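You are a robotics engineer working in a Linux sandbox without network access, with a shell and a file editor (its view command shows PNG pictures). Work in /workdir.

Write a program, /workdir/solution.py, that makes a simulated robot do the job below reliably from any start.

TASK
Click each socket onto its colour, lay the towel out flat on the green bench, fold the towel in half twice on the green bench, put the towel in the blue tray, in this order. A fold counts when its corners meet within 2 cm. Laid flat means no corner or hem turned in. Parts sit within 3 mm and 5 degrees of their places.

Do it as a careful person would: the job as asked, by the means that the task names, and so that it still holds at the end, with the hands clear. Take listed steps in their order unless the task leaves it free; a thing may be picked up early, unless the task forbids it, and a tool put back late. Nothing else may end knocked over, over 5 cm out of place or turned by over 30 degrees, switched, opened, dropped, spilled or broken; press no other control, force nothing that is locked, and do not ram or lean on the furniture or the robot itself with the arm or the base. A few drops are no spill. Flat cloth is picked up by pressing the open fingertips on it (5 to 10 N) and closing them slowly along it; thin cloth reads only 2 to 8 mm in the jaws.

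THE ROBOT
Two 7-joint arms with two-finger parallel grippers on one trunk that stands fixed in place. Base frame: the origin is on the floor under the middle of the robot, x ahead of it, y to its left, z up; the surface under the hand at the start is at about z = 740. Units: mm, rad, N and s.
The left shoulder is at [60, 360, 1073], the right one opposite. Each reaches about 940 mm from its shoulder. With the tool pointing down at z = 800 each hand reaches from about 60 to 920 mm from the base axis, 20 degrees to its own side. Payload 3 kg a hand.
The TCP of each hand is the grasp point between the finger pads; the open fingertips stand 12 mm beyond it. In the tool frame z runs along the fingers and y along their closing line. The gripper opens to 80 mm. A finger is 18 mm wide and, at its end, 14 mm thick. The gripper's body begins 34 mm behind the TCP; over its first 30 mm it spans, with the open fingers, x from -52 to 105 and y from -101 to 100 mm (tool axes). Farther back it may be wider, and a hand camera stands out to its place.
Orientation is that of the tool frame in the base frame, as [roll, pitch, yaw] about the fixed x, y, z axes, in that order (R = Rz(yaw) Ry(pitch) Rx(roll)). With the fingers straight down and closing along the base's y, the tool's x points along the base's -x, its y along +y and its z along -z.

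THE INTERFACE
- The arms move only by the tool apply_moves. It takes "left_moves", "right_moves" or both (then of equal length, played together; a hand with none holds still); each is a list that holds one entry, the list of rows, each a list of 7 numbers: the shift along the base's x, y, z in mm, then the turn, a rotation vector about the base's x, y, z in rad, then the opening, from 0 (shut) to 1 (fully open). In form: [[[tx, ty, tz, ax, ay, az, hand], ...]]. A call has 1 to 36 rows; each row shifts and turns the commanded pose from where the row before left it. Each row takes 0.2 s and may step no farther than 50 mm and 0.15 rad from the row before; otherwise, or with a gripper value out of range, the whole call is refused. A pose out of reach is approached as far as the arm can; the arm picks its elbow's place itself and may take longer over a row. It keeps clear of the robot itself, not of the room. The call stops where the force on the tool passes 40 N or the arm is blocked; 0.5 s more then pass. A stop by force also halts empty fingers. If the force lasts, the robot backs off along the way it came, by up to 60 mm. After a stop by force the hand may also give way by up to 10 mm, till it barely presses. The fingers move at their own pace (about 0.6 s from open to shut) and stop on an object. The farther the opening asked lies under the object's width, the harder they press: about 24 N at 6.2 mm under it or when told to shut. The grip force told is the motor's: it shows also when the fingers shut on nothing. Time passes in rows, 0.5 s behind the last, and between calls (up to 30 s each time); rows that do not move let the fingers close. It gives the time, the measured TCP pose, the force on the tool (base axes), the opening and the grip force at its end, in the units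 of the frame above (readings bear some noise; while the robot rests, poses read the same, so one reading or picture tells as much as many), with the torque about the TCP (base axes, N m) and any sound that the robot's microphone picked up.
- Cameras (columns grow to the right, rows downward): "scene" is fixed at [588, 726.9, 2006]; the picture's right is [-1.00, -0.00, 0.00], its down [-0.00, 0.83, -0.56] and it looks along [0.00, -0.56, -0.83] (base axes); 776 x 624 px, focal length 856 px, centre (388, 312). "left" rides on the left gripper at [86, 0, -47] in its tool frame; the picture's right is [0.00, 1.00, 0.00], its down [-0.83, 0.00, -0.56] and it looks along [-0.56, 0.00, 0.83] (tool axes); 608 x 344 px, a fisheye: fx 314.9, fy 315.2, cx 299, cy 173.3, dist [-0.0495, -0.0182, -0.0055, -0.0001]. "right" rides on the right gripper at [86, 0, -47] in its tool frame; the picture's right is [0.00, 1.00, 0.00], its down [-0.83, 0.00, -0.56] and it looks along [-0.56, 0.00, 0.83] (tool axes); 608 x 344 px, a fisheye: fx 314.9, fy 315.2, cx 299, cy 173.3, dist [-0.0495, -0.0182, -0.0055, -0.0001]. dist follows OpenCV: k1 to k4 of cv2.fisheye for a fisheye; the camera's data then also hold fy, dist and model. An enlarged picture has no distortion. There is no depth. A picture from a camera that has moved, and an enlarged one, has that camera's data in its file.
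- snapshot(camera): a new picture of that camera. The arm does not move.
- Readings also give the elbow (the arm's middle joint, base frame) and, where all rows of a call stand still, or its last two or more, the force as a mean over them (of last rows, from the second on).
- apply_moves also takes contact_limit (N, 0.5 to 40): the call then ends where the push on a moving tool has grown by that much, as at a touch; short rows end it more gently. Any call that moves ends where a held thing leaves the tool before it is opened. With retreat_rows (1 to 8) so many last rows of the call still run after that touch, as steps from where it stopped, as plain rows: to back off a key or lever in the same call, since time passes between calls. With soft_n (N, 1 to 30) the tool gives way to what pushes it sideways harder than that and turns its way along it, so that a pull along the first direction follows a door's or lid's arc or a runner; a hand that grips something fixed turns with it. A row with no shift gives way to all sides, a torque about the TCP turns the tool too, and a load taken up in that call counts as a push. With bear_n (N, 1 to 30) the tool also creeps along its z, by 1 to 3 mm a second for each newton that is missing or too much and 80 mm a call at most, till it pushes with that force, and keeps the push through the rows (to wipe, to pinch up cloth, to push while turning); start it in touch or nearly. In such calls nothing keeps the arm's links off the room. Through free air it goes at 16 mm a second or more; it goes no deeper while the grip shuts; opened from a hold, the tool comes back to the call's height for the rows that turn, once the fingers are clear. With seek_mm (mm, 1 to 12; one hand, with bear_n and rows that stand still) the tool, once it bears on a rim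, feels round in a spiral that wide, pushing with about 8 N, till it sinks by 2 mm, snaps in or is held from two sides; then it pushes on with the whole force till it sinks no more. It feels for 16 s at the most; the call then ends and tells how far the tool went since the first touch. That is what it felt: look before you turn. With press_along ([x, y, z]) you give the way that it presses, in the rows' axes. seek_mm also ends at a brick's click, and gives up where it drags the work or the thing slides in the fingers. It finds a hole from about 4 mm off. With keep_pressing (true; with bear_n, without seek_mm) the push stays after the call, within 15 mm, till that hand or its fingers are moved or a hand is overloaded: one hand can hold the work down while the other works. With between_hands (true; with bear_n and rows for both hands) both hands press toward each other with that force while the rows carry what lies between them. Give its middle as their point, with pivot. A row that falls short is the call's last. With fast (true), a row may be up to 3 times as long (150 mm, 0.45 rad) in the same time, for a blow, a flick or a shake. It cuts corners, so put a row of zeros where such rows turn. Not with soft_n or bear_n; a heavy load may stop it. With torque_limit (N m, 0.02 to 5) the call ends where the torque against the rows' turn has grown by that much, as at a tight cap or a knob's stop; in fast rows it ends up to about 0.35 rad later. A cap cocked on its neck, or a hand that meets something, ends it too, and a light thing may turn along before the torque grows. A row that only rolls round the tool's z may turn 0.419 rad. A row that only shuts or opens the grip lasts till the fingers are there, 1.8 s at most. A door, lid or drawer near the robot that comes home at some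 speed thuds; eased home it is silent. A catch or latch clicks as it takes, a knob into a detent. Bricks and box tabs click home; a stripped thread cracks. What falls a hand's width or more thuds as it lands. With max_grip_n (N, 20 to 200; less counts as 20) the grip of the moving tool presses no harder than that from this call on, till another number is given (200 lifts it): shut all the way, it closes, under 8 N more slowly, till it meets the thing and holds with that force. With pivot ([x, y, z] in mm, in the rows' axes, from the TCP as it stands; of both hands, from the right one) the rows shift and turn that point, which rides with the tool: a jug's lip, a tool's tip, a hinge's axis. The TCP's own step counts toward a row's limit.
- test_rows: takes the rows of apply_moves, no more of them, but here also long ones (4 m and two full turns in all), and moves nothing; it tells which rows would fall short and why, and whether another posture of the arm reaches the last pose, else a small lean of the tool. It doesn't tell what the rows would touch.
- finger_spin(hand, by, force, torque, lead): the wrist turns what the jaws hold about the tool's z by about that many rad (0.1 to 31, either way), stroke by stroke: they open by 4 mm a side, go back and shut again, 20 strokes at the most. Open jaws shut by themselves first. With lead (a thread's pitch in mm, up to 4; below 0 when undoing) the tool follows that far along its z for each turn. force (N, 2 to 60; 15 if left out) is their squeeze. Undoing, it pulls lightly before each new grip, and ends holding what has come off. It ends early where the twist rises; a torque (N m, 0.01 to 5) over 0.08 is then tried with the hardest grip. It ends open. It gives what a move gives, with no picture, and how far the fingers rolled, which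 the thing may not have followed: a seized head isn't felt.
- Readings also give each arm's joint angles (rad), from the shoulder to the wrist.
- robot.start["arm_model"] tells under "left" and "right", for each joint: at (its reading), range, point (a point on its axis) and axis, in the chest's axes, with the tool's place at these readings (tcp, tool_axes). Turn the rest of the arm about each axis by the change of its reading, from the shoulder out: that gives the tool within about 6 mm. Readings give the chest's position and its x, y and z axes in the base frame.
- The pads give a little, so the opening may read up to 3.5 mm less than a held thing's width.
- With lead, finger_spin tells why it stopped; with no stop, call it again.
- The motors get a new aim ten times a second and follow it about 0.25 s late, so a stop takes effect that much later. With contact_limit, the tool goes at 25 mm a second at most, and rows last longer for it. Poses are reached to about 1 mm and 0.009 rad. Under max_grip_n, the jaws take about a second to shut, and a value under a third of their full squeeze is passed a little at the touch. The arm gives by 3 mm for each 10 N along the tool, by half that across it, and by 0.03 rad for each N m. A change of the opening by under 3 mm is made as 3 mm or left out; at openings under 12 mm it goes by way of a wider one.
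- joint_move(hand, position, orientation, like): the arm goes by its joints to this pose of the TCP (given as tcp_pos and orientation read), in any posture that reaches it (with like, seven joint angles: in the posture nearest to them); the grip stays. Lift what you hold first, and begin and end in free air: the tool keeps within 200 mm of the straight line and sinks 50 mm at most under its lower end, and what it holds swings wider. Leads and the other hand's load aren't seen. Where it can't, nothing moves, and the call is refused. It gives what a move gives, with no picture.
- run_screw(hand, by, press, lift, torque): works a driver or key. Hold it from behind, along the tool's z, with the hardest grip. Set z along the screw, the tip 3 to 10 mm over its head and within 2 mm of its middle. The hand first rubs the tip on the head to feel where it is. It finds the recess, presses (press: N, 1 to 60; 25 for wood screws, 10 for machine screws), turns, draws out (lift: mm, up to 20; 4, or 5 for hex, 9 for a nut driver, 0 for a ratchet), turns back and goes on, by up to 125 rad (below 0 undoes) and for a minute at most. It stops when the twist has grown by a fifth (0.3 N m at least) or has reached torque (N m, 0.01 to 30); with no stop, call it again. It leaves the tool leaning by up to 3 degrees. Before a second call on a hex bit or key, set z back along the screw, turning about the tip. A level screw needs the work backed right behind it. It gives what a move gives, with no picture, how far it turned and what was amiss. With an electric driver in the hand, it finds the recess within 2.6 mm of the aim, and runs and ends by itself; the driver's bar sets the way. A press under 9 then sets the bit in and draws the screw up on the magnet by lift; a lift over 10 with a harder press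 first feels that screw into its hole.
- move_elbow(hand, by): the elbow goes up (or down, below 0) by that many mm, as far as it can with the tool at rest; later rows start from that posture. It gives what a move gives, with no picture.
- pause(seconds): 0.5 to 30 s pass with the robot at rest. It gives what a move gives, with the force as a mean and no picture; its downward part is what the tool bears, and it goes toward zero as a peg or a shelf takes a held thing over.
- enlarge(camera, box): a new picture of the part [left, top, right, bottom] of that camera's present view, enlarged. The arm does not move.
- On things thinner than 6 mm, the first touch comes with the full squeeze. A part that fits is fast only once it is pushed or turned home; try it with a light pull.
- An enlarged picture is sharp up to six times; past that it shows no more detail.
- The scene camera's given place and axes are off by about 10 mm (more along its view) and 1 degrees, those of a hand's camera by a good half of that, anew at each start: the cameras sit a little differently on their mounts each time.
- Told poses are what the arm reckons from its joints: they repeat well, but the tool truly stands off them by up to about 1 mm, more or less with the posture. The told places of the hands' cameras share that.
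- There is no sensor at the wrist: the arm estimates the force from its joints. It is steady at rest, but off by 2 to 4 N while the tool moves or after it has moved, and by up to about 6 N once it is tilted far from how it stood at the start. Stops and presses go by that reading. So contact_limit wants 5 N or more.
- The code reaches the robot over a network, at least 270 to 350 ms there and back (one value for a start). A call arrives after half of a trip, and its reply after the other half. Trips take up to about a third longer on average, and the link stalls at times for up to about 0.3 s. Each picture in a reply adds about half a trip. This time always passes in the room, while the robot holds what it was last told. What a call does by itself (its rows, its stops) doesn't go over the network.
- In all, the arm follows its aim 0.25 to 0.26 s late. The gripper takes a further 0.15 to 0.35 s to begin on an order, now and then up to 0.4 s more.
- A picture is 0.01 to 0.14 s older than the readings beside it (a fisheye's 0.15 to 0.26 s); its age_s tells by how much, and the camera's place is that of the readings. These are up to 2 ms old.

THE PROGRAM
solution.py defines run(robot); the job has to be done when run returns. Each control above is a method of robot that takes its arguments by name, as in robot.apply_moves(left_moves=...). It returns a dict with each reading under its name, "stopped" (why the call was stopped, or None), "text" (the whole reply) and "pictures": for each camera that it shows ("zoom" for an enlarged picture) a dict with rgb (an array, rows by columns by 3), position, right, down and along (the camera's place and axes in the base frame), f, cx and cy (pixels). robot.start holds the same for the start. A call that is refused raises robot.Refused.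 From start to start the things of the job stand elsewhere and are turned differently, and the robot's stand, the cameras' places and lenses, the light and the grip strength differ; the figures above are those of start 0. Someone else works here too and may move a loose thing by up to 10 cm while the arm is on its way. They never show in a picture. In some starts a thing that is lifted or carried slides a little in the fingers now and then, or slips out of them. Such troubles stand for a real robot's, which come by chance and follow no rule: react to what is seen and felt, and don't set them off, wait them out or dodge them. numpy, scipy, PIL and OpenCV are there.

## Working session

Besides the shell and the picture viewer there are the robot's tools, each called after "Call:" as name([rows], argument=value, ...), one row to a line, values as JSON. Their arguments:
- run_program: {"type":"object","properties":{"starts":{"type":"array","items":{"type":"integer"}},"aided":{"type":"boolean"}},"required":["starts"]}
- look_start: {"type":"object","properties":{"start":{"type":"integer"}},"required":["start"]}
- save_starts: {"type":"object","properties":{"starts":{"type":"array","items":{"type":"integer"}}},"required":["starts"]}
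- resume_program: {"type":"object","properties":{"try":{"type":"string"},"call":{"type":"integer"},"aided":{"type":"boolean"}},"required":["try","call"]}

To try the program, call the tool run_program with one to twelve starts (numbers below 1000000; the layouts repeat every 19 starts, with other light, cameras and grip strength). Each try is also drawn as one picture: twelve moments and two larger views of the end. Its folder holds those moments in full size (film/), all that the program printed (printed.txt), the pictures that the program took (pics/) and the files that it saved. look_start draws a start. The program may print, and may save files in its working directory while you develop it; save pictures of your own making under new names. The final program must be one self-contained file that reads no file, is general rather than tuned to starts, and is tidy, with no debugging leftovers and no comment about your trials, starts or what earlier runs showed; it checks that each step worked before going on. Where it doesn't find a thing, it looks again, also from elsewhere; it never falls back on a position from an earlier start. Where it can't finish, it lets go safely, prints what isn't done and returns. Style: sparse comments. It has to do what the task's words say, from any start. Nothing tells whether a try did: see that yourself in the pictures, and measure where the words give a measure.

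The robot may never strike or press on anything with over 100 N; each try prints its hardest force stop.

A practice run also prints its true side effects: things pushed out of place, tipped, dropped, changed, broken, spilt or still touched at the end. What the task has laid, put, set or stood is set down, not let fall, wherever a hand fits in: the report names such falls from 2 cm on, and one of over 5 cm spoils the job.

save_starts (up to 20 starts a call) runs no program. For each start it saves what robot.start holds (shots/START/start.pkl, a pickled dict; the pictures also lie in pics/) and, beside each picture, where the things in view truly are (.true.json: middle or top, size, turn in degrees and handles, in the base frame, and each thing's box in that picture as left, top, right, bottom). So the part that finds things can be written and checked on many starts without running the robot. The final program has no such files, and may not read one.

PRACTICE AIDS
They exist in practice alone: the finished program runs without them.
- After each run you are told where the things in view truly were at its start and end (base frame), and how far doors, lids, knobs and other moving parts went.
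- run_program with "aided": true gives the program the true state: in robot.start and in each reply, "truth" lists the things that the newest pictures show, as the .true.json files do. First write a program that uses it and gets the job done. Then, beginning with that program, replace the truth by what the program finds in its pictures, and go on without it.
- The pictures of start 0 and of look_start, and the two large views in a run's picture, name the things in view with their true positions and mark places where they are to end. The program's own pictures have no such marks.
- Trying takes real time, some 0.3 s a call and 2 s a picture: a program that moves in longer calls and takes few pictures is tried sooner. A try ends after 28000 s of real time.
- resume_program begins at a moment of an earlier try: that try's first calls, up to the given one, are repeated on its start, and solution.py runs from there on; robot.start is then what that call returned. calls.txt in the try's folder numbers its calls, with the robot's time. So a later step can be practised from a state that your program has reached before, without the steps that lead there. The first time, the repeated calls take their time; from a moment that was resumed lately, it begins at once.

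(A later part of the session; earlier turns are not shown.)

```bash
cd /workdir; cat src/80_towel_job.py
```

```text
# ---------------------------------------------------------------- spreading and folding the towel

TOUCH = BENCH + 14
HOVER = BENCH + 75
HANG = BENCH + 385
FOLD_HANG = BENCH + 205
HELD, HELD_DOUBLE, HELD_FOURFOLD = 0.8, 3.3, 6.0
PINCH, WIDE_PINCH, SCOOP = 42, 52, 66
INSET, STROKE = 15, 21
ROUNDS, ATTEMPTS = 30, 8
SPINE_IN, SCOOP_N = 13, 8
FIRST_LAY, SECOND_LAY = way(np.radians(235)), way(np.radians(-50))


def arc_course(centre, lay):
    """Points and headings along which a hanging fold is laid down round a centre."""
    start = centre - 121 * lay
    return [(at(start, FOLD_HANG), heading(lay))] + [
        (at(start + 196 * lay * np.sin(t) ** 1.18, TOUCH + 13 + 157 * max(np.cos(t), 0) ** 1.18), heading(lay))
        for t in np.linspace(0, np.pi / 2, 11)]


def edge_course(start, lay):
    """The same for a fold that is first drawn in over the bench's edge, which keeps its ends from turning under."""
    low, turn = BENCH + 140, heading(lay)
    bend = [start + [115, 0] + 126 * np.array([np.sin(abs(a)), np.sign(a) * (1 - np.cos(a))]) for a in np.linspace(0, turn, 6)]
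    return ([(at(start, FOLD_HANG), 0), (at(start, low), 0)]
            + [(at(xy, low - 15 * t), t * turn) for xy, t in zip(bend, np.linspace(0, 1, 6))]
            + [(at(bend[-1] + 150 * lay, TOUCH + 13), turn)])


def lay_path(end, ahead, height=HANG):
    """The way along which the hanging towel is drawn down, so that its hem trails and it has no slack."""
    knee = at(end - 315 * ahead, height - 50)
    return [at(end - 425 * ahead, height), *np.linspace(knee, at(end, TOUCH + 13), 6)]


def ease(station):
    return {hand: eased(hand, *pose) for hand, pose in station.items()}


class TowelJob:
    """A station is a dict of (position, axes) for the hands at work."""

    def __init__(self, arms, rail, board):
        self.arms, self.tray = arms, Tray(arms)
        self.left_out = [rail.outline(10), board.outline(10)]
        self.left_limit = np.r_[rail.outline(), board.outline()][:, 1].min()
        sockets = [Socket(c, rail.seat(c), rail.up).hull(2) for c in range(8)]
        self.fixtures = np.concatenate(sockets + [np.linspace(rail.hull()[:4], rail.hull()[4:], 40).reshape(-1, 3),
                                                  board.rim(BOARD)])
        self.near_edge = 315.0
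        self.slack = 0.0
        self.tried = []
        self.chance = np.random.default_rng(0)

    @property
    def middle(self):
        return np.array([max(self.near_edge + 212, 540), self.left_limit - 262])

    def run(self):
        self.make_room()
        for attempt in range(ATTEMPTS):
            self.slack = max(attempt - 2, 0)
            try:
                return self.put_in_tray(self.fold_again(self.fold_once(self.lay_flat(afresh=attempt > 0))))
            except Trouble as trouble:
                note("TROUBLE", trouble)
                self.let_go()
                if attempt == ATTEMPTS - 1:
                    raise

    # -- looking

    def make_room(self):
        """Measures the bench, and slides the tray aside and square to it."""
        views = self.views_round(self.middle, 480)
        grid = Grid([100, self.left_limit - 480], [700, self.left_limit - 30], 2.0)
        maps = [view.flatten(grid, BENCH) for view in views]
        top = np.all([(np.maximum(bench_likeness(rgb), cloth_evidence(rgb)) > 0.4) | (free < 0.9) for rgb, free in maps], axis=0)
        self.near_edge = grid.xy[np.cumsum(top.mean(1) - 0.35).argmin(), 0, 0] + 2
        note("bench", self.near_edge, self.left_limit)
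        self.clear_tray((520, self.left_limit - 520))

    def clear_tray(self, xy):
        self.arms.park("left")
        self.tray.find(xy)
        place = self.tray.place
        shift = np.array([self.middle[0] + 20, min(self.left_limit - 645, place.middle[1])]) - place.middle
        if abs(shift[0]) > 60 or shift[1] < -15 or abs(place.angle) > 0.15:
            self.tray.slide(shift, -place.angle)

    def views_round(self, middle, radius):
        arms, views = self.arms, []
        for far in HANDS:
            goals = {}
            for hand in HANDS:
                p, axes = arms.viewpoint(hand, at(middle, BENCH), -SIDE[hand] * (2.36 if hand == far else 0.9), 0, 500)
                goals[hand] = [(at(arms.tcp(hand), max(arms.tcp(hand)[2], BENCH + 120)),), (p, axes, 80)]
            arms.move(goals)
            views += [arms.look(hand, at(middle, BENCH), radius) for hand in HANDS]
        for hand in HANDS:
            arms.straighten(hand)
        return views

    def survey(self):
        for shift, radius in (((0, 0), 350), ((0, -150), 520), ((60, 150), 520)):
            views = self.views_round(self.middle + shift, radius)
            if self.tray.has_strayed(views, Grid(self.middle - 240, self.middle + 240, 4.0)):
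                note("STRAYED")
                self.clear_tray(self.tray.place.middle)
                views = self.views_round(self.middle + shift, radius)
            towel = Towel(views, self.middle + shift, self.left_out)
            note("STATE", towel.share, truth(self, towel), *([towel.lengths, towel.gaps, towel.astray, towel.curls] if towel.share > 0.05 else []))
            if towel.share > 0.1:
                return towel
        raise Trouble("the towel was not found")

    # -- planning

    def possible(self, *stations, opening=50):
        """Whether the arms can take these stations, clear of each other and of the things about."""
        obstacles = np.r_[self.fixtures, self.tray.place.rim(RIM)] + 8 * UP
        for station in stations:
            for hand, (p, axes) in station.items():
                if (not in_reach(hand, p, axes) or wrist_angle(hand, p, lean_and_yaw(hand, p, axes)[3])[1] > 2.6
                        or p[2] < HOVER and min(clearance(p + 8 * UP, axes, o, obstacles) for o in (0, opening / 2, opening)) < 7):
                    return False
            if len(station) == 2 and arms_apart(station) < (25 if station["left"][0][2] < HOVER else 15):
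                return False
        return True

    def pressing(self, hand, xy, yaw, opening, pitch=0.0):
        """A pose with both fingertips on the cloth, leaning about their line if the arm needs it; or None."""
        poses = ((at(xy, TOUCH + 9 * abs(pitch + lean)), tool(yaw, pitch + lean)) for lean in (0, 0.12, -0.12, 0.25, -0.25))
        return next((pose for pose in poses if self.possible({hand: pose}, opening=opening)), None)

    def within_bounds(self, corners, overhang=0.0):
        rim = np.linspace(corners, np.roll(corners, 1, 0), 12).reshape(-1, 2)
        return (corners[:, 0].min() > self.near_edge + 5 - overhang and corners[:, 1].max() < self.left_limit - 8
                and self.tray.place.outside(rim).min() > 5)

    # -- handling cloth

    def follow(self, *stations, step=45.0, **options):
        return self.arms.move({hand: [station[hand] for station in stations] for hand in stations[0]}, step, **options)

    def holding(self):
        return [hand for hand in HANDS if self.arms.opening[hand] < 1 and self.arms.width(hand) > HELD]

    def carry(self, *stations, step=25.0):
        for _ in range(3):
            stopped = self.follow(*map(ease, stations), step=step)
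            if len(self.holding()) < len(stations[0]):
                raise Trouble("the towel slipped out of the fingers")
            misses = [max(norm(self.arms.tcp(hand) - p) for hand, (p, _) in station.items()) for station in stations]
            if stopped or misses[-1] < 25:
                break
            stations = stations[int(np.argmin(misses)):]
        if stopped or misses[-1] >= 25:
            raise Trouble("a hand did not get through with the towel")

    def hover(self, station, opening):
        """Brings the hands over a station, each from its own side; a hand that is not needed keeps away."""
        arms, goals = self.arms, {}
        for hand in HANDS:
            here, side = arms.tcp(hand), SIDE[hand]
            p, axes = station.get(hand, (at((400, 560 * side), 0), tool()))
            wide = at((p[0], side * max(side * p[1], side * self.middle[1] + 200)), BENCH + (150 if hand in station else 330))
            if len(station) == 1 and hand in station and norm(here[:2] - p[:2]) < 400 and here[2] < BENCH + 200:
                wide = at((here + p) / 2, HOVER + 30)
            goals[hand] = [(at(here, max(here[2], HOVER + 30)),), (*eased(hand, wide, axes), opening),
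                           eased(hand, at(p, HOVER) if hand in station else wide, axes)]
        arms.travel(goals)

    def touch(self, station, opening):
        self.arms.travel({hand: [(p + 12 * UP, axes, opening)] for hand, (p, axes) in station.items()}, step=25)
        self.arms.move({hand: (p + UP,) for hand, (p, _) in station.items()}, step=5, contact_limit=9)

    def withdraw(self, hands):
        arms = self.arms
        apart = 50 * unit(at(arms.tcp("left") - arms.tcp("right"), 0)) * (len(hands) == 2)
        high = {hand: at(arms.tcp(hand), max(arms.tcp(hand)[2], HOVER + 15)) for hand in hands}
        arms.move({hand: [eased(hand, q, arms.pose(hand)[1]) for q in (p, p + SIDE[hand] * apart + 20 * UP)]
                   for hand, p in high.items()}, step=30)

    def pinch(self, station, opening, tries=3, double=()):
        """Closes fingertips that touch the cloth; a hand that gets nothing, or one layer for two, tries wider."""
        arms = self.arms
        for more in range(tries):
            wide = opening + 8 * more
            if more:
                for hand in set(station) & set(self.holding()):
                    arms.grip([hand], np.arange(12, opening - 8, 8))
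                arms.move({hand: [(at(p, TOUCH + 20),), (None, None, wide), ()] for hand, (p, _) in station.items()})
                self.touch(station, wide)
            arms.grip(station, [wide, *np.arange(wide, 0, -8), 0, 0, 0], bear_n=7 + more)
            self.tighten(station)
            note("pinched", [arms.width(hand) for hand in station])
            station = {hand: pose for hand, pose in station.items() if arms.width(hand) <= (HELD_DOUBLE if hand in double else HELD)}
            if not station:
                return
        raise Trouble("the fingers missed the towel")

    def tighten(self, hands):
        """Fingers that close slowly on cloth may stop before they press; those are shut anew."""
        for openings, limit in (([0] * 4, 60), ([13, 0, 0], 200)):
            slack = [hand for hand in hands if self.arms.now[hand + "_grip_force"] < 12]
            if slack:
                self.arms.grip(slack, openings, max_grip_n=limit)

    def release(self, hands, ahead, stroke=False):
        """Opens the fingers and takes them up, out of the pleat's way; or first strokes a hem that lies back on top."""
        self.arms.grip(hands, [30])
        poses = {hand: self.arms.pose(hand) for hand in hands}
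        shifts = [at(40 * ahead, -6)] if stroke else [at(12 * ahead, 12), at(25 * ahead, 45)]
        self.follow(*(ease({hand: (p + shift, axes) for hand, (p, axes) in poses.items()}) for shift in shifts), step=12)
        self.withdraw(hands)

    def let_go(self):
        """Gets the hands empty and clear after a mishap, laying down what they hold."""
        arms, hands = self.arms, self.holding()
        if len(hands) == 1 and arms.tcp(hands[0])[2] > HOVER:
            try:
                return self.lay_by_one(hands[0])
            except Trouble:
                hands = self.holding()
        if hands:
            inward = max(self.middle[0] - min(arms.tcp(hand)[0] for hand in hands), 0)
            arms.move({hand: [(arms.tcp(hand) + [inward, 0, 30],), (at(arms.tcp(hand) + [inward, 0, 0], HOVER),)] for hand in hands})
            arms.move({hand: (at(arms.tcp(hand), TOUCH + 10),) for hand in hands}, step=5, contact_limit=9)
        arms.grip(HANDS, [40])
        self.withdraw(HANDS)

    # -- laying it flat

    def lay_flat(self, afresh=False):
        sweeps, shares, curl_allowed = 0, [0.0] * 2 * afresh, 12.0
        for _ in range(ROUNDS):
            towel = self.survey()
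            shares.append(towel.share)
            square = towel.is_oblong(0, TOWEL + 2, TOWEL + 2, 13, 70) and towel.astray.max() < 12 and not afresh
            square = square and self.within_bounds(towel.corners) and np.abs(towel.middle - self.middle).max() < 40
            flaps = np.flatnonzero(towel.gaps > (14 if sweeps else 11))
            afresh = False
            try:
                if square and not len(flaps):
                    # The far right corner ends at the bottom, where the other layers hold it down.
                    if (np.roll(towel.curls, -towel.facing([-1, 0])) - [0, 0, 7, 0]).max() < curl_allowed:
                        return towel
                    curl_allowed += 1.5
                if square and len(flaps) and sweeps < 2:
                    sweeps += 1
                    for k in flaps:
                        self.sweep(towel, k)
                elif towel.outline[:, 0].min() < self.near_edge + 12:
                    self.drag(towel, np.array([80.0, 0]))
                else:
                    tangled = len(shares) > 2 and max(shares[-3:]) < 0.6
                    sweeps, shares = 0, [] if tangled else shares
                    self.spread(towel, tangled)
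            except Trouble as trouble:
                note("TROUBLE", trouble)
                self.let_go()
        raise Trouble("the towel would not lie flat")

    def abreast(self, x, z, span, axes):
        return {hand: (np.array([x, self.middle[1] + SIDE[hand] * span / 2, z]), axes[hand]) for hand in HANDS}

    def hem_grasps(self, hand, tip, run):
        """Poses that scoop up the hem beside a tip, each with the way out; a pinch would crease a corner for good."""
        xy, out = tip.beside(run)
        poses = (self.pressing(hand, xy - INSET * out, heading(out) + turn, PINCH + 8) for turn in (np.pi / 2, -np.pi / 2))
        return [(*pose, out) for pose in poses if pose]

    def plan_spread(self, towel, tips, beside):
        """How to take two tips, one to a hand: the stations from the pinch till it hangs, and the way along x that its top faces away from."""
        line = tips["left"].xy - tips["right"].xy
        lay = 1 if (towel.middle - tips["right"].xy) @ across(line) > 0 else -1
        plans = []
        for grasps in product(*(self.hem_grasps(hand, tip, -lay * SIDE[hand] * beside) for hand, tip in tips.items())):
            middle, half = (grasps[0][0] + grasps[1][0]) / 2, (grasps[0][0] - grasps[1][0]) / 2
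            swing, shrink = wrap(np.pi / 2 - heading(half)), max(norm(half) - 12, 105) / norm(half) - 1
            stations, strains = [{} for _ in range(7)], []
            for hand, (p, axes, out) in zip(HANDS, grasps):
                yaw = lean_and_yaw(hand, p, axes)[3]
                turn = swing + np.clip(wrap(heading([lay, 0]) - heading(out) - swing), -1.2, 1.2)
                final, strain = wrist_angle(hand, self.middle + [0, 150 * SIDE[hand]], yaw + turn)
< truncated lines 291-300 >
...towel, tangled):
        """Takes the towel by what seem to be neighbouring corners, or else by one tip, and lays it down afresh."""
        tips = towel.tips()
        in_vain = [xy for share, xy in self.tried[-10:] if abs(share - towel.share) < 0.04]
        worth = {tip: np.sqrt(tip.crisp) + 0.15 * self.chance.random() - 0.35 * sum(norm(tip.xy - xy) < 50 for xy in in_vain)
                 for tip in tips}

        def merit(pair):
            line = pair[0].xy - pair[1].xy
            length = norm(line)
            return worth[pair[0]] + worth[pair[1]] + (length / 350 if length < TOWEL + 18 else 0) + 0.15 * line[1] / length

        pairs = [pair for pair in permutations(tips, 2) if norm(pair[0].xy - pair[1].xy) > 170 and (pair[0].xy - pair[1].xy)[1] > -90]
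        pairs = sorted(pairs, key=merit, reverse=True)[:0 if tangled else 6]
        nearly_flat = towel.share > 0.85 and towel.is_oblong(0, TOWEL, TOWEL, 60, 60)
        if nearly_flat and (towel.share > 0.96 or len(in_vain) < 4):
            near = towel.facing([-1, 0])
            pairs.insert(0, (towel.corner_tip(near), towel.corner_tip(near + 1)))
        for pair in pairs:
            plan = self.plan_spread(towel, dict(zip(HANDS, pair)), 70 if nearly_flat else 42)
            if plan:
                note("## spread", plan[1], [(t.xy, t.crisp, label(self, t)) for t in pair])
                self.tried += [(towel.share, tip.xy) for tip in pair]
                return self.lay_by_two(*plan)
        for tip in sorted(tips, key=worth.get, reverse=True):
            for hand, run in product(sorted(HANDS, key=lambda h: -SIDE[h] * tip.xy[1]), (42, -42)):
                for p, axes, _ in self.hem_grasps(hand, tip, run):
                    note("## by one", hand, tip.xy, tip.crisp, label(self, tip))
                    self.tried.append((towel.share, tip.xy))
                    self.hover({hand: (p, axes)}, PINCH)
                    self.touch({hand: (p, axes)}, PINCH)
                    self.pinch({hand: (p, axes)}, PINCH)
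                    return self.lay_by_one(hand)
        self.drag(towel, self.middle - towel.middle)

    def lay_by_two(self, stations, lay):
        """Lifts the towel by two places, pulls it taut and draws it onto the bench.

        If it seems to hang by one hem, it is drawn in over the bench's edge, which keeps the other from turning under.
        """
        arms = self.arms
        self.hover(stations[0], PINCH)
        self.touch(stations[0], PINCH)
        self.pinch(stations[0], PINCH, tries=2)
        self.carry({hand: (p + 30 * UP, axes) for hand, (p, axes) in stations[0].items()}, *stations[1:], step=40)
        axes = {hand: pose[1] for hand, pose in stations[-1].items()}
        taut = self.follow(self.abreast(self.middle[0], HANG, 400, axes), step=4, contact_limit=5)
        span = norm(arms.tcp("left") - arms.tcp("right")) - (12 if taut else 0)
        note("taut", span, [arms.width(hand) for hand in HANDS])
        ahead = np.array([1.0 if span < 335 else lay, 0])
        if span < 335:
            start, end = self.near_edge - 32, self.middle[0] + 170
            path = [(start, HANG), *np.linspace((start, HANG - 100), (end, TOUCH + 13), 7)]
        else:
            path = [p[::2] for p in lay_path(self.middle + 165 * ahead, ahead)]
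        self.carry(*(self.abreast(x, z, span, axes) for x, z in path))
        self.release(HANDS, ahead, stroke=ahead[0] != lay)

    def lay_by_one(self, hand):
        arms = self.arms
        arms.park(other_hand(hand))
        for ahead in map(way, SIDE[hand] * np.radians([127, 145, 165, 20])):
            down = [{hand: (p, tool())} for p in lay_path(self.middle + 235 * ahead, ahead, HANG + 70)]
            if self.possible(*map(ease, down)):
                break
        here, axes = arms.pose(hand)
        self.carry({hand: (at(here, max(here[2], BENCH + 300)), tool(lean_and_yaw(hand, here, axes)[3]))}, *down, step=35)
        self.release([hand], ahead)

    def drag(self, towel, shift):
        """Presses on the towel, well forward on the line that its rear end is to follow, and slides it."""
        ahead = unit(shift)
        rear = towel.outline[towel.outline @ ahead < (towel.outline @ ahead).min() + 10].mean(0)
        spots = towel.grid.xy[cv2.erode(np.uint8(towel.mask), disc(14)) > 0][::97]
        for xy in spots[np.argsort(2 * np.abs((spots - rear) @ across(ahead)) - np.minimum((spots - rear) @ ahead, 300))]:
            for hand, turn in product(sorted(HANDS, key=lambda h: -SIDE[h] * xy[1]), (0, np.pi)):
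                end = self.pressing(hand, xy + shift, heading(shift) + turn, 30)
                station = end and {hand: (at(xy, end[0][2]), end[1])}
                if end and self.possible(station, opening=30):
                    note("## drag", hand, xy, shift)
                    self.hover(station, 30)
                    self.touch(station, 30)
                    count = int(norm(shift) / 10) + 1
                    self.arms.play({hand: [[*share * shift, 0, 0, 0, 0, 30 / 80] for share in [0, 0] + [1 / count] * count]}, bear_n=5)
                    return self.withdraw([hand])
        raise Trouble("the towel is out of reach")

    def sweep(self, towel, k):
        """Strokes a corner outward with one hand while the other holds the towel down."""
        arms, corner = self.arms, towel.corners[k]
        out = unit(towel.normals[k] + towel.normals[k - 1])
        for hand, turn, aside in product(sorted(HANDS, key=lambda h: -SIDE[h] * out[1]), (0, np.pi), (0, 1, 2)):
            other = other_hand(hand)
            start, end = (self.pressing(hand, corner - inside * out, heading(out) + turn, 10) for inside in (2 * towel.gaps[k] + 25, 8))
            spot = towel.middle - 40 * out + [0, 60 * aside * SIDE[other]]
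            anchor = self.pressing(other, spot, 0, 10)
            if start and end and anchor and self.possible({hand: (start[0], end[1]), other: anchor}, {hand: end, other: anchor}, opening=10):
                break
        else:
            return
        note("## sweep", hand, corner, towel.gaps[k])
        station = {hand: (at(start[0], end[0][2]), end[1]), other: anchor}
        self.hover(station, 0)
        self.touch(station, 0)
        arms.grip([other], [0] * 3, bear_n=10, keep_pressing=True)
        arms.grip([hand], [0] * 2, bear_n=3)
        z = arms.tcp(hand)[2] + 2
        arms.move({hand: [(at(arms.tcp(hand), z),), (at(end[0], z),)]}, step=6)
        arms.grip([hand], [0] * 6, bear_n=8)
        self.withdraw(HANDS)

    # -- folding

    def fold_stations(self, station, facing, course):
        """The stations that lift the cloth by its middle line, so that the halves hang together, and take it along a course.

        The half that looks toward facing comes to lie beneath, with the fold ahead.
        """
        if None in station.values():
            raise Trouble("the towel lies out of reach")
        middle = sum(p for p, _ in station.values())[:2] / 2
        course = [(p, wrap(angle - heading(facing))) for p, angle in course]
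        swing = [(at(middle + t * (course[0][0][:2] - middle), FOLD_HANG), t * course[0][1]) for t in np.linspace(0, 1, 8)]
        stations = [{hand: (point + rot(turn * UP) @ at(p[:2] - middle + 2 * unit(p[:2] - middle), 0), rot(turn * UP) @ axes)
                     for hand, (p, axes) in station.items()} for point, turn in swing + course[1:]]
        if not self.possible(station, *map(ease, stations[::2] + stations[-1:])):
            raise Trouble("the towel lies where it cannot be folded")
        return stations

    def reach_unmoved(self, towel, station, opening):
        """Brings the hands over a station; tells whether the towel still lies there as it did."""
        self.hover(station, opening)
        if all(towel.still_at(self.arms.look(hand, at(p, CLOTH), 60), p[:2]) for hand, (p, _) in station.items()):
            return True
        note("MOVED")
        self.withdraw(station)
        return False

    def on_hem(self, hand, towel, side, inside, lean=0.0):
        """A pose that pinches a pleat square to a side, at its middle."""
        out = towel.normals[side % 4]
        return self.pressing(hand, towel.on_side(side) - inside * out, heading(-out), 60, -lean)

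    def fold_once(self, towel):
        for _ in range(3):
            near = towel.facing([-1, 0])
            station = {hand: self.on_hem(hand, towel, near - SIDE[hand], 11) for hand in HANDS}
            centre = np.array([max(self.near_edge + 222, 490), self.left_limit - 240])
            stations = self.fold_stations(station, towel.normals[near], arc_course(centre, FIRST_LAY))
            note("## fold 1")
            if self.reach_unmoved(towel, station, WIDE_PINCH):
                self.touch(station, WIDE_PINCH)
                self.pinch(station, WIDE_PINCH)
                self.carry(*stations[:8])
                self.carry(*stations[8:], step=20)
                self.release(HANDS, FIRST_LAY)
                strip = self.survey()
                if not strip.is_oblong(strip.facing(FIRST_LAY), TOWEL + 1, TOWEL / 2, 13, 13):
                    raise Trouble("the first fold is not neat")
                return strip
            towel = self.survey()
        raise Trouble("the towel does not lie still")

    def bare_lower_hem(self, pose, out):
        """Strokes the upper hem back with the left fingers' inner edges, then rocks them onto the lower hem."""
        self.touch({"left": pose}, WIDE_PINCH)
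        rest, stroke, rock = [0] * 6, [*-STROKE / 7 * out, 0, 0, 0, 0], [0, 0, 0, *0.055 * across(out), 0]
        rows = [rest] * 2 + [stroke] * 7 + [rest] + [rock] * 6 + [rest]
        self.arms.play({"left": [row + [WIDE_PINCH / 80] for row in rows]}, bear_n=6, pivot=[0, 0, -12.5])

    def fold_again(self, strip):
        for _ in range(3):
            spine = strip.facing(FIRST_LAY)
            out = strip.normals[(spine + 2) % 4]
            station = {"left": self.on_hem("left", strip, spine + 2, STROKE / 2 + 7, 0.25),
                       "right": self.on_hem("right", strip, spine, SPINE_IN, 0.06)}
            course = edge_course(np.array([self.near_edge - 38, self.middle[1] + 137]), SECOND_LAY)
            stations = self.fold_stations(station, strip.normals[(spine + 1) % 4], course)
            (left, left_axes), (right, right_axes) = station.values()
            first = {"left": (left + at((STROKE - 4) * out, -1.5), rot(at(-0.33 * across(out), 0)) @ left_axes),
                     "right": (right - at(40 * out, 0), rot(at(-0.15 * across(out), 0)) @ right_axes)}
            note("## fold 2", STROKE, SPINE_IN)
            if self.reach_unmoved(strip, first, WIDE_PINCH):
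                self.bare_lower_hem(first["left"], out)
                self.arms.go("right", (at(right, HOVER - 30), right_axes))
                self.touch({"right": station["right"]}, WIDE_PINCH)
                note(self.arms.look("left", at(strip.on_side(spine + 2), CLOTH), 45).name)
                self.pinch(station, WIDE_PINCH, double=["right"])
                self.carry(*stations[:9])
                note("hangs", [self.arms.width(hand) for hand in HANDS], self.arms.look("scene", at(course[1][0], 800), 200).name, truth(self))
                self.carry(*stations[9:], step=20)
                self.release(HANDS, SECOND_LAY)
                return self.survey()
            strip = self.survey()
        raise Trouble("the towel does not lie still")

    # -- into the tray

    def scoop(self, station, out):
        """Takes hold of the fold: the inner finger stays put and pins the layers while the outer one sweeps them up to it."""
        arms = self.arms
        self.touch(station, SCOOP)
        gaps = np.r_[[SCOOP] * 3, np.arange(SCOOP - 4, 8, -4), [0] * 4]
        creep = np.r_[0, 0, -np.diff(np.maximum(gaps, 6))[:-1]] / 2
        arms.play({"right": [[*-c * out, 0, 0, 0, 0, gap / 80] for c, gap in zip(creep, gaps)]}, bear_n=SCOOP_N)
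        self.tighten(station)
        note("spine", arms.width("right"), SCOOP_N, arms.look("scene", at(arms.tcp("right")[:2] - 50 * out, CLOTH), 160).name, truth(self))
        if arms.width("right") > HELD_FOURFOLD:
            return True
        arms.grip(station, [30])
        self.withdraw(station)
        return False

    def put_in_tray(self, packet):
        arms, tray = self.arms, self.tray
        for _ in range(3):
            if not self.is_neat(packet):
                raise Trouble("the second fold is not neat")
            arms.park("left")
            tray.find(tray.place.middle)
            k = packet.facing(SECOND_LAY)
            out = packet.normals[k]
            axes = rot(at(0.04 * across(out), 0)) @ tool(heading(out) + np.pi / 2)
            station = {"right": (at(packet.on_side(k) - (SCOOP / 2 - 5) * out, TOUCH), axes)}
            note("## tow")
            if self.reach_unmoved(packet, station, SCOOP) and self.scoop(station, out):
                self.tow(out)
                return self.check_in_tray()
            packet = self.survey()
        raise Trouble("the folded towel could not be taken")

    def tow(self, out):
        """Tows the folded towel by its fold over the tray's rim, so that it stays flat."""
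        arms, place = self.arms, self.tray.place
        into = min(np.r_[place.axes.T, -place.axes.T], key=lambda axis: axis[1])
        p = arms.tcp("right")
        tail, stations = p[:2] - 90 * out, []
        for q in [p + 12 * UP] + [at(place.middle + along * into, TOUCH + height)
                                  for along, height in ((-260, 25), (-170, 60), (-70, 60), (20, 40), (44, 14))]:
            for r in np.linspace(p, q, int(norm(q - p) / 20) + 2)[1:]:
                tail = r[:2] + 90 * unit(tail - r[:2])
                stations.append({"right": (r, tool(heading(r[:2] - tail) + np.pi / 2))})
            p = q
        self.carry(*stations)
        arms.grip(["right"], [30])
        arms.rise("right", BENCH + 120)

    def is_neat(self, packet, slack=0.0):
        """Whether the corners meet: a layer that falls short makes another stick out, and a skewed one blunts a corner."""
        slack += self.slack
        return packet.share > 0.2 and packet.is_oblong(0, TOWEL / 2 - 2, TOWEL / 2 - 2, 12 + slack, 9.5 + slack)

    def check_in_tray(self):
        place = self.tray.place
        packet = Towel([self.tray.overlook(place.middle, yaw, -0.2, 240) for yaw in (0.3, 2.4)], place.middle, z=CLOTH + 5)
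        note("IN TRAY", packet.share, truth(self, packet), *([packet.lengths, packet.gaps, packet.astray, place.outside(packet.outline).max()] if packet.share > 0.05 else []))
        if not self.is_neat(packet, 1.5) or place.outside(packet.outline).max() > 0:
            raise Trouble("the towel does not lie neatly in the tray")

    def return_tray(self):
        if self.tray.place:
            self.arms.park("left")
            self.tray.find(self.tray.place.middle)
            self.tray.slide(-self.tray.moved, -self.tray.turned)
```

```bash
cd /workdir; sed -n 286,302p src/80_towel_job.py; cat src/10_head.py src/70_cloth.py src/75_tray.py src/90_run.py
```

```text
            stations, strains = [{} for _ in range(7)], []
            for hand, (p, axes, out) in zip(HANDS, grasps):
                yaw = lean_and_yaw(hand, p, axes)[3]
                turn = swing + np.clip(wrap(heading([lay, 0]) - heading(out) - swing), -1.2, 1.2)
                final, strain = wrist_angle(hand, self.middle + [0, 150 * SIDE[hand]], yaw + turn)
                strains.append(strain + abs(final - yaw - turn))
                for station, t in zip(stations, np.linspace(0, 1, 7)):
                    station[hand] = (at(middle + t * (at(self.middle, 0) - middle), TOUCH + (HANG - TOUCH) * np.sqrt(t))
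                                     + SIDE[hand] * (1 + t * shrink) * rot(t * swing * UP) @ half, tool(yaw + t * turn))
                stations[0][hand] = (p, axes)
            if max(strains) < 2.4 and self.possible(stations[0], *map(ease, stations[1:]), opening=PINCH):
                plans.append((max(strains), stations))
        return plans and (min(plans, key=lambda plan: plan[0])[1], lay)

    def spread(self, towel, tangled):
        """Takes the towel by what seem to be neighbouring corners, or else by one tip, and lays it down afresh."""
        tips = towel.tips()
"""Clicks the sockets onto their rail, then spreads the towel, folds it twice and lays it in the tray.

Units are mm, rad and N in the robot's base frame.
"""
from itertools import islice, permutations, product

import cv2
import numpy as np
from scipy.ndimage import gaussian_filter1d, minimum_filter1d
from scipy.optimize import least_squares
from scipy.spatial.transform import Rotation

HANDS = ("left", "right")
SIDE = {"left": 1, "right": -1}
BENCH = 740.0
UP = np.array([0.0, 0.0, 1.0])
DOWN = np.diag([-1.0, 1.0, -1.0])
SQUARE = np.array([[1.0, 1], [-1, 1], [-1, -1], [1, -1]])


class Trouble(Exception):
    """A step did not work out; it may be tried again."""


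def other_hand(hand):
    return HANDS[hand == "left"]


def rot(vector):
    return Rotation.from_rotvec(vector).as_matrix()


def rotvec(matrix):
    return Rotation.from_matrix(matrix).as_rotvec()


def tool(yaw=0.0, pitch=0.0):
    """Fingers down, turned by yaw; a positive pitch lifts the camera."""
    return rot([0, 0, yaw]) @ rot([0, pitch, 0]) @ DOWN


def norm(v):
    return float(np.linalg.norm(v))


def unit(v):
    v = np.asarray(v, float)
    return v / (np.linalg.norm(v, axis=-1, keepdims=True) + 1e-12)


def at(xy, z):
    return np.array([xy[0], xy[1], z], float)


def heading(v):
    return float(np.arctan2(v[1], v[0]))


def way(angle):
    return np.array([np.cos(angle), np.sin(angle)])


def across(v):
    return np.array([-v[1], v[0]])


def wrap(angle):
    return (angle + np.pi) % (2 * np.pi) - np.pi


def frame_along(z, x=(1.0, 0.0, 0.0)):
    """A frame with the given z axis whose x axis is as near to x as can be."""
    z = unit(z)
    y = np.cross(z, x)
    if norm(y) < 1e-6:
        y = np.cross(z, [0, 1.0, 0])
    y = unit(y)
    return np.column_stack([np.cross(y, z), y, z])


def turn_between(a, b):
    """The least turn, as a rotation vector, that takes direction a to direction b."""
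    return unit(np.cross(a, b)) * np.arccos(np.clip(a @ b, -1, 1))


def box_corners(low, high):
    return np.array([[x, y, z] for x in (low[0], high[0]) for y in (low[1], high[1]) for z in (low[2], high[2])], float)


# ---------------------------------------------------------------- seeing the towel

CLOTH = BENCH + 1.5
TOWEL = 372.0


def cloth_evidence(rgb):
    """Positive on the red towel, negative on the green bench and the blue tray."""
    r, g, b = np.moveaxis(rgb, -1, 0)
    red = np.clip((r - np.maximum(g, b)) / (r + g + 12) / 0.08, -1, 1)
    return np.where(red > 0, red * ramp((g - b) / (np.abs(r - b) + 6), 0.45, 0.3), red)


def largest_part(mask):
    outlines = cv2.findContours(np.uint8(mask), cv2.RETR_EXTERNAL, cv2.CHAIN_APPROX_NONE)[0]
    return max(outlines, key=cv2.contourArea)[:, 0] if outlines else np.zeros((1, 2), np.int32)


def even_outline(points):
    """A closed outline, anticlockwise and smoothed, with a point to each mm."""
    points = gaussian_filter1d(points, 1.5, axis=0, mode="wrap")
    if cv2.contourArea(np.float32(points), True) < 0:
        points = points[::-1]
    points = np.r_[points, points[:1]]
    run = np.r_[0, np.cumsum(np.linalg.norm(np.diff(points, axis=0), axis=1))]
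    return np.column_stack([np.interp(np.arange(0, run[-1] + 1e-9), run, points[:, k]) for k in (0, 1)])


class Tip:
    """A place where the towel sticks out; crisp is the chance that it is one of the towel's own corners."""

    def __init__(self, outline, k, crisp):
        self.outline, self.xy, self.crisp = np.roll(outline, -k, 0), outline[k], crisp

    def beside(self, run):
        """The outline's point so far anticlockwise from the tip, and the way out of the towel there."""
        return self.outline[run], -across(unit(self.outline[run + 14] - self.outline[run - 14]))


class Towel:
    """The towel's footprint: what all views agree that it covers."""

    def __init__(self, views, middle, left_out=(), z=CLOTH):
        self.grid = grid = Grid(middle - 400, middle + 400, 1.0)
        self.maps = [view.flatten(grid, z) for view in views]
        self.evidence = np.array([np.where(free > 0.9, cloth_evidence(rgb), 0) for rgb, free in self.maps])
        covered = (self.evidence > 0.5).any(0) & ~(self.evidence < 0).any(0)
        for outline in left_out:
            covered &= ~grid.paint(outline)
        self.outline = even_outline(grid.place(largest_part(cv2.morphologyEx(np.uint8(covered), cv2.MORPH_OPEN, disc(1)))))
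        self.mask = grid.paint(self.outline)
        self.share = self.mask.sum() / TOWEL ** 2
        self.middle = grid.xy[self.mask].mean(0)
        if self.share > 0.05:
            self.fit_sides()
            self.measure_lift()

    def measure_lift(self):
        """How far the views differ: along the outline, little at a flat hem; at the corners, as a rough height in mm."""
        disputed = self.grid.xy[(self.evidence > 0.3).any(0) & (self.evidence < -0.3).any(0)]
        self.curls = (np.linalg.norm(self.corners[:, None] - disputed, axis=2) < 35).sum(1) / 40
        along = unit(np.roll(self.outline, -4, 0) - np.roll(self.outline, 4, 0))
        beyond = self.outline[:, None] - across(along.T).T[:, None] * np.arange(0.5, 14)[:, None]
        column, row = np.moveaxis(np.clip(np.round(self.grid.pixel(beyond)).astype(int), 0, len(self.mask) - 1), -1, 0)
        self.lift = np.sort((self.evidence[:, row, column] > 0).sum(2), axis=0)[-2]

    def fit_sides(self):
        """Fits four straight sides; side k runs anticlockwise from corner k to the next."""
        middle, size, degrees = cv2.minAreaRect(np.float32(self.outline))
        rough = Rectangle(middle, np.radians(degrees), np.array(size) / 2).outline()
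        ways = unit(np.roll(rough, -1, 0) - rough)
        self.nearest = np.array([(self.outline - c) @ across(w) for c, w in zip(rough, ways)]).argmin(0)
        lines = []
        for k in range(4):
            points = self.outline[self.nearest == k]
            points = points if len(points) > 20 else np.linspace(rough[k], rough[(k + 1) % 4], 9)
            vx, vy, x, y = cv2.fitLine(np.float32(points), cv2.DIST_L1, 0, 0.01, 0.01).ravel()
            along = np.array([vx, vy]) * np.sign(ways[k] @ [vx, vy])
            lines.append((-across(along), np.array([x, y])) if along @ ways[k] > 0.9 else (-across(ways[k]), rough[k]))
        self.normals = np.array([normal for normal, _ in lines], float)
        offsets = np.array([normal @ point for normal, point in lines])
        self.corners = np.array([np.linalg.solve(self.normals[[k - 1, k]], offsets[[k - 1, k]]) for k in range(4)])
        self.lengths = np.linalg.norm(np.roll(self.corners, -1, 0) - self.corners, axis=1)
        self.gaps = np.linalg.norm(self.corners[:, None] - self.outline, axis=2).min(1)
        astray = np.abs(self.outline @ self.normals.T - offsets).min(1)
        astray *= np.linalg.norm(self.corners[:, None] - self.outline, axis=2).min(0) > 45
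        self.astray = np.array([astray[self.nearest == k].max(initial=0) for k in range(4)])

    def facing(self, direction):
        """The side that looks most nearly this way."""
        return int((self.normals @ direction).argmax())

    def on_side(self, k):
        """The outline's point at the middle of a side."""
        k %= 4
        aim = (self.corners[k] + self.corners[(k + 1) % 4]) / 2
        near = self.outline[np.argsort(np.linalg.norm(self.outline - aim, axis=1))[:25]]
        return aim + self.normals[k] * np.median((near - aim) @ self.normals[k])

    def is_oblong(self, k, length, breadth, slack, gap):
        """Whether it is a clean rectangle whose side k has this length."""
        return (np.abs(np.roll(self.lengths, -k) - [length, breadth] * 2).max() < slack
                and max(self.gaps.max(), self.astray.max()) < gap)

    def corner_tip(self, k):
        return Tip(self.outline, int(np.linalg.norm(self.outline - self.corners[k % 4], axis=1).argmin()), 1.0)

    def tips(self):
        def angles(reach):
            ahead, behind = (np.roll(self.outline, n, 0) - self.outline for n in (-reach, reach))
            return (np.arctan2(behind[:, 1], behind[:, 0]) - np.arctan2(ahead[:, 1], ahead[:, 0])) % (2 * np.pi)

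        close, angle, wide = angles(8), angles(22), angles(45)
        found = []
        for k in np.flatnonzero((angle == minimum_filter1d(angle, 41, mode="wrap")) & (angle < 2.6)):
            lift = max(self.lift.take(k + side * np.arange(6, 41), mode="wrap").mean() for side in (-1, 1))
            odds = 3.8 - 2.8 * max(close[k] - 1.9, 0) - 1.1 * abs(wide[k] - 1.6) - 1.6 * np.log1p(lift)
            found.append(Tip(self.outline, k, 1 / (1 + np.exp(-odds))))
        return found

    def still_at(self, view, xy):
        """Whether a new picture shows the outline round a place as it was."""
        rgb, free = view.flatten(self.grid, CLOTH)
        seen = (free > 0.9) & (np.linalg.norm(self.grid.xy - xy, axis=2) < 50)
        evidence = cloth_evidence(rgb[seen])
        return np.where(self.mask[seen], evidence < -0.3, evidence > 0.3).sum() < 0.1 * seen.sum() + 50


# ---------------------------------------------------------------- the tray

TRAY = np.array([130.0, 130.0])
RIM = BENCH + 30


class Tray:
    """The tray, which the right hand slides aside for the towel's sake and later back."""

    def __init__(self, arms):
        self.arms = arms
        self.place = None
        self.moved, self.turned = np.zeros(2), 0.0

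    def overlook(self, xy, yaw=0.9, pitch=0.4, radius=520):
        arms = self.arms
        p, axes = arms.viewpoint("right", at(xy, BENCH), yaw, pitch, 430)
        arms.move({"right": [(at(arms.tcp("right"), max(arms.tcp("right")[2], BENCH + 150)),), (p, axes, 80)]})
        return arms.look("right", at(xy, BENCH), radius)

    def find(self, xy):
        for shift in ((0, 0), (0, -200), (200, 0), (0, 300)):
            spot = np.array(xy) + shift
            for _ in range(3):
                view = self.overlook(spot)
                grid = Grid(spot - 420, spot + 420, 3.0)
                rgb, free = view.flatten(grid, RIM)
                place, score = grid.find_rectangle((likeness(rgb, 5) - bench_likeness(rgb)) * free, TRAY,
                                                   np.radians(np.arange(-45, 45, 1.0)))
                note("tray", place.middle, place.angle * 57.3, score)
                if score < 0.22:
                    break
                if norm(place.middle - spot) < 90 and score > 0.35:
                    self.place = place
                    return view
                spot = place.middle
        raise Trouble("the tray was not found")

    def has_strayed(self, views, grid):
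        """Whether the pictures show much of the tray's blue away from its place."""
        maps = [view.flatten(grid, BENCH + 5) for view in views]
        blue = sum(likeness(rgb, 5) * free for rgb, free in maps) / (sum(free for _, free in maps) + 0.3)
        return ((blue > 0.6) & (self.place.outside(grid.xy) > 20)).sum() * grid.cell ** 2 > 3000

    def slide(self, shift, turn):
        """Slides it, then looks how far it went; tries again if that is not near enough."""
        arms = self.arms
        goal = self.moved + shift, self.turned + turn
        for _ in range(4):
            shift, turn, before = goal[0] - self.moved, goal[1] - self.turned, self.place
            if norm(shift) < 15 and abs(turn) < 0.12:
                return
            try:
                held = self.pull(shift, turn)
            except Trouble as trouble:
                note("TROUBLE", trouble)
                held = False
            arms.grip(["right"], [26])
            arms.rise("right", RIM + 100)
            self.find(before.middle + held * shift)
            arms.straighten("right")
            if held:
                self.moved = self.moved + self.place.middle - before.middle
                self.turned += turn + wrap(4 * (self.place.angle - before.angle - turn)) / 4
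        raise Trouble("the tray could not be slid into place")

    def pull(self, shift, turn):
        """Takes the tray by a wall and pulls it along; tells whether the wall was in the fingers."""
        arms, place = self.arms, self.place
        paths = []
        for normal, side in product(np.r_[place.axes.T, -place.axes.T], (1, -1)):
            arm, yaw = at(normal * (TRAY[0] - 2), 0), heading(normal) + side * np.pi / 2
            paths.append([(at(place.middle + t * shift, RIM - 6) + rot(t * t * turn * UP) @ arm, tool(yaw + t * t * turn))
                          for t in np.linspace(0, 1, 6)])
        path = min(paths, key=lambda path: max(abs(skeleton("right", *pose)[1] - 500) / 50
                                               + wrist_angle("right", pose[0], lean_and_yaw("right", *pose)[3])[1] for pose in path))
        p, axes = path[0]
        arms.go("right", (p + 120 * UP, axes, 26), (p + 30 * UP,))
        if arms.move({"right": (p,)}, step=5, contact_limit=9):
            return False
        arms.grip(["right"], [0] * 3)
        note("wall", arms.width("right"))
        if arms.width("right") < 0.8:
            return False
        arms.move({"right": [(p + UP, axes) for p, axes in path[1:]]}, step=15)
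        return True


# ---------------------------------------------------------------- the job

def run(robot):
    arms = Arms(robot)
    sockets = SocketJob(arms)
    try:
        sockets.run()
    except Trouble as trouble:
        print(f"Not done: the sockets ({trouble}) and the towel.")
    else:
        towel = TowelJob(arms, sockets.rail, sockets.board)
        for name, step in (("the towel", towel.run), ("putting the tray back", towel.return_tray)):
            try:
                step()
            except Trouble as trouble:
                print(f"Not done: {name} ({trouble}).")
    arms.park(*HANDS)
```

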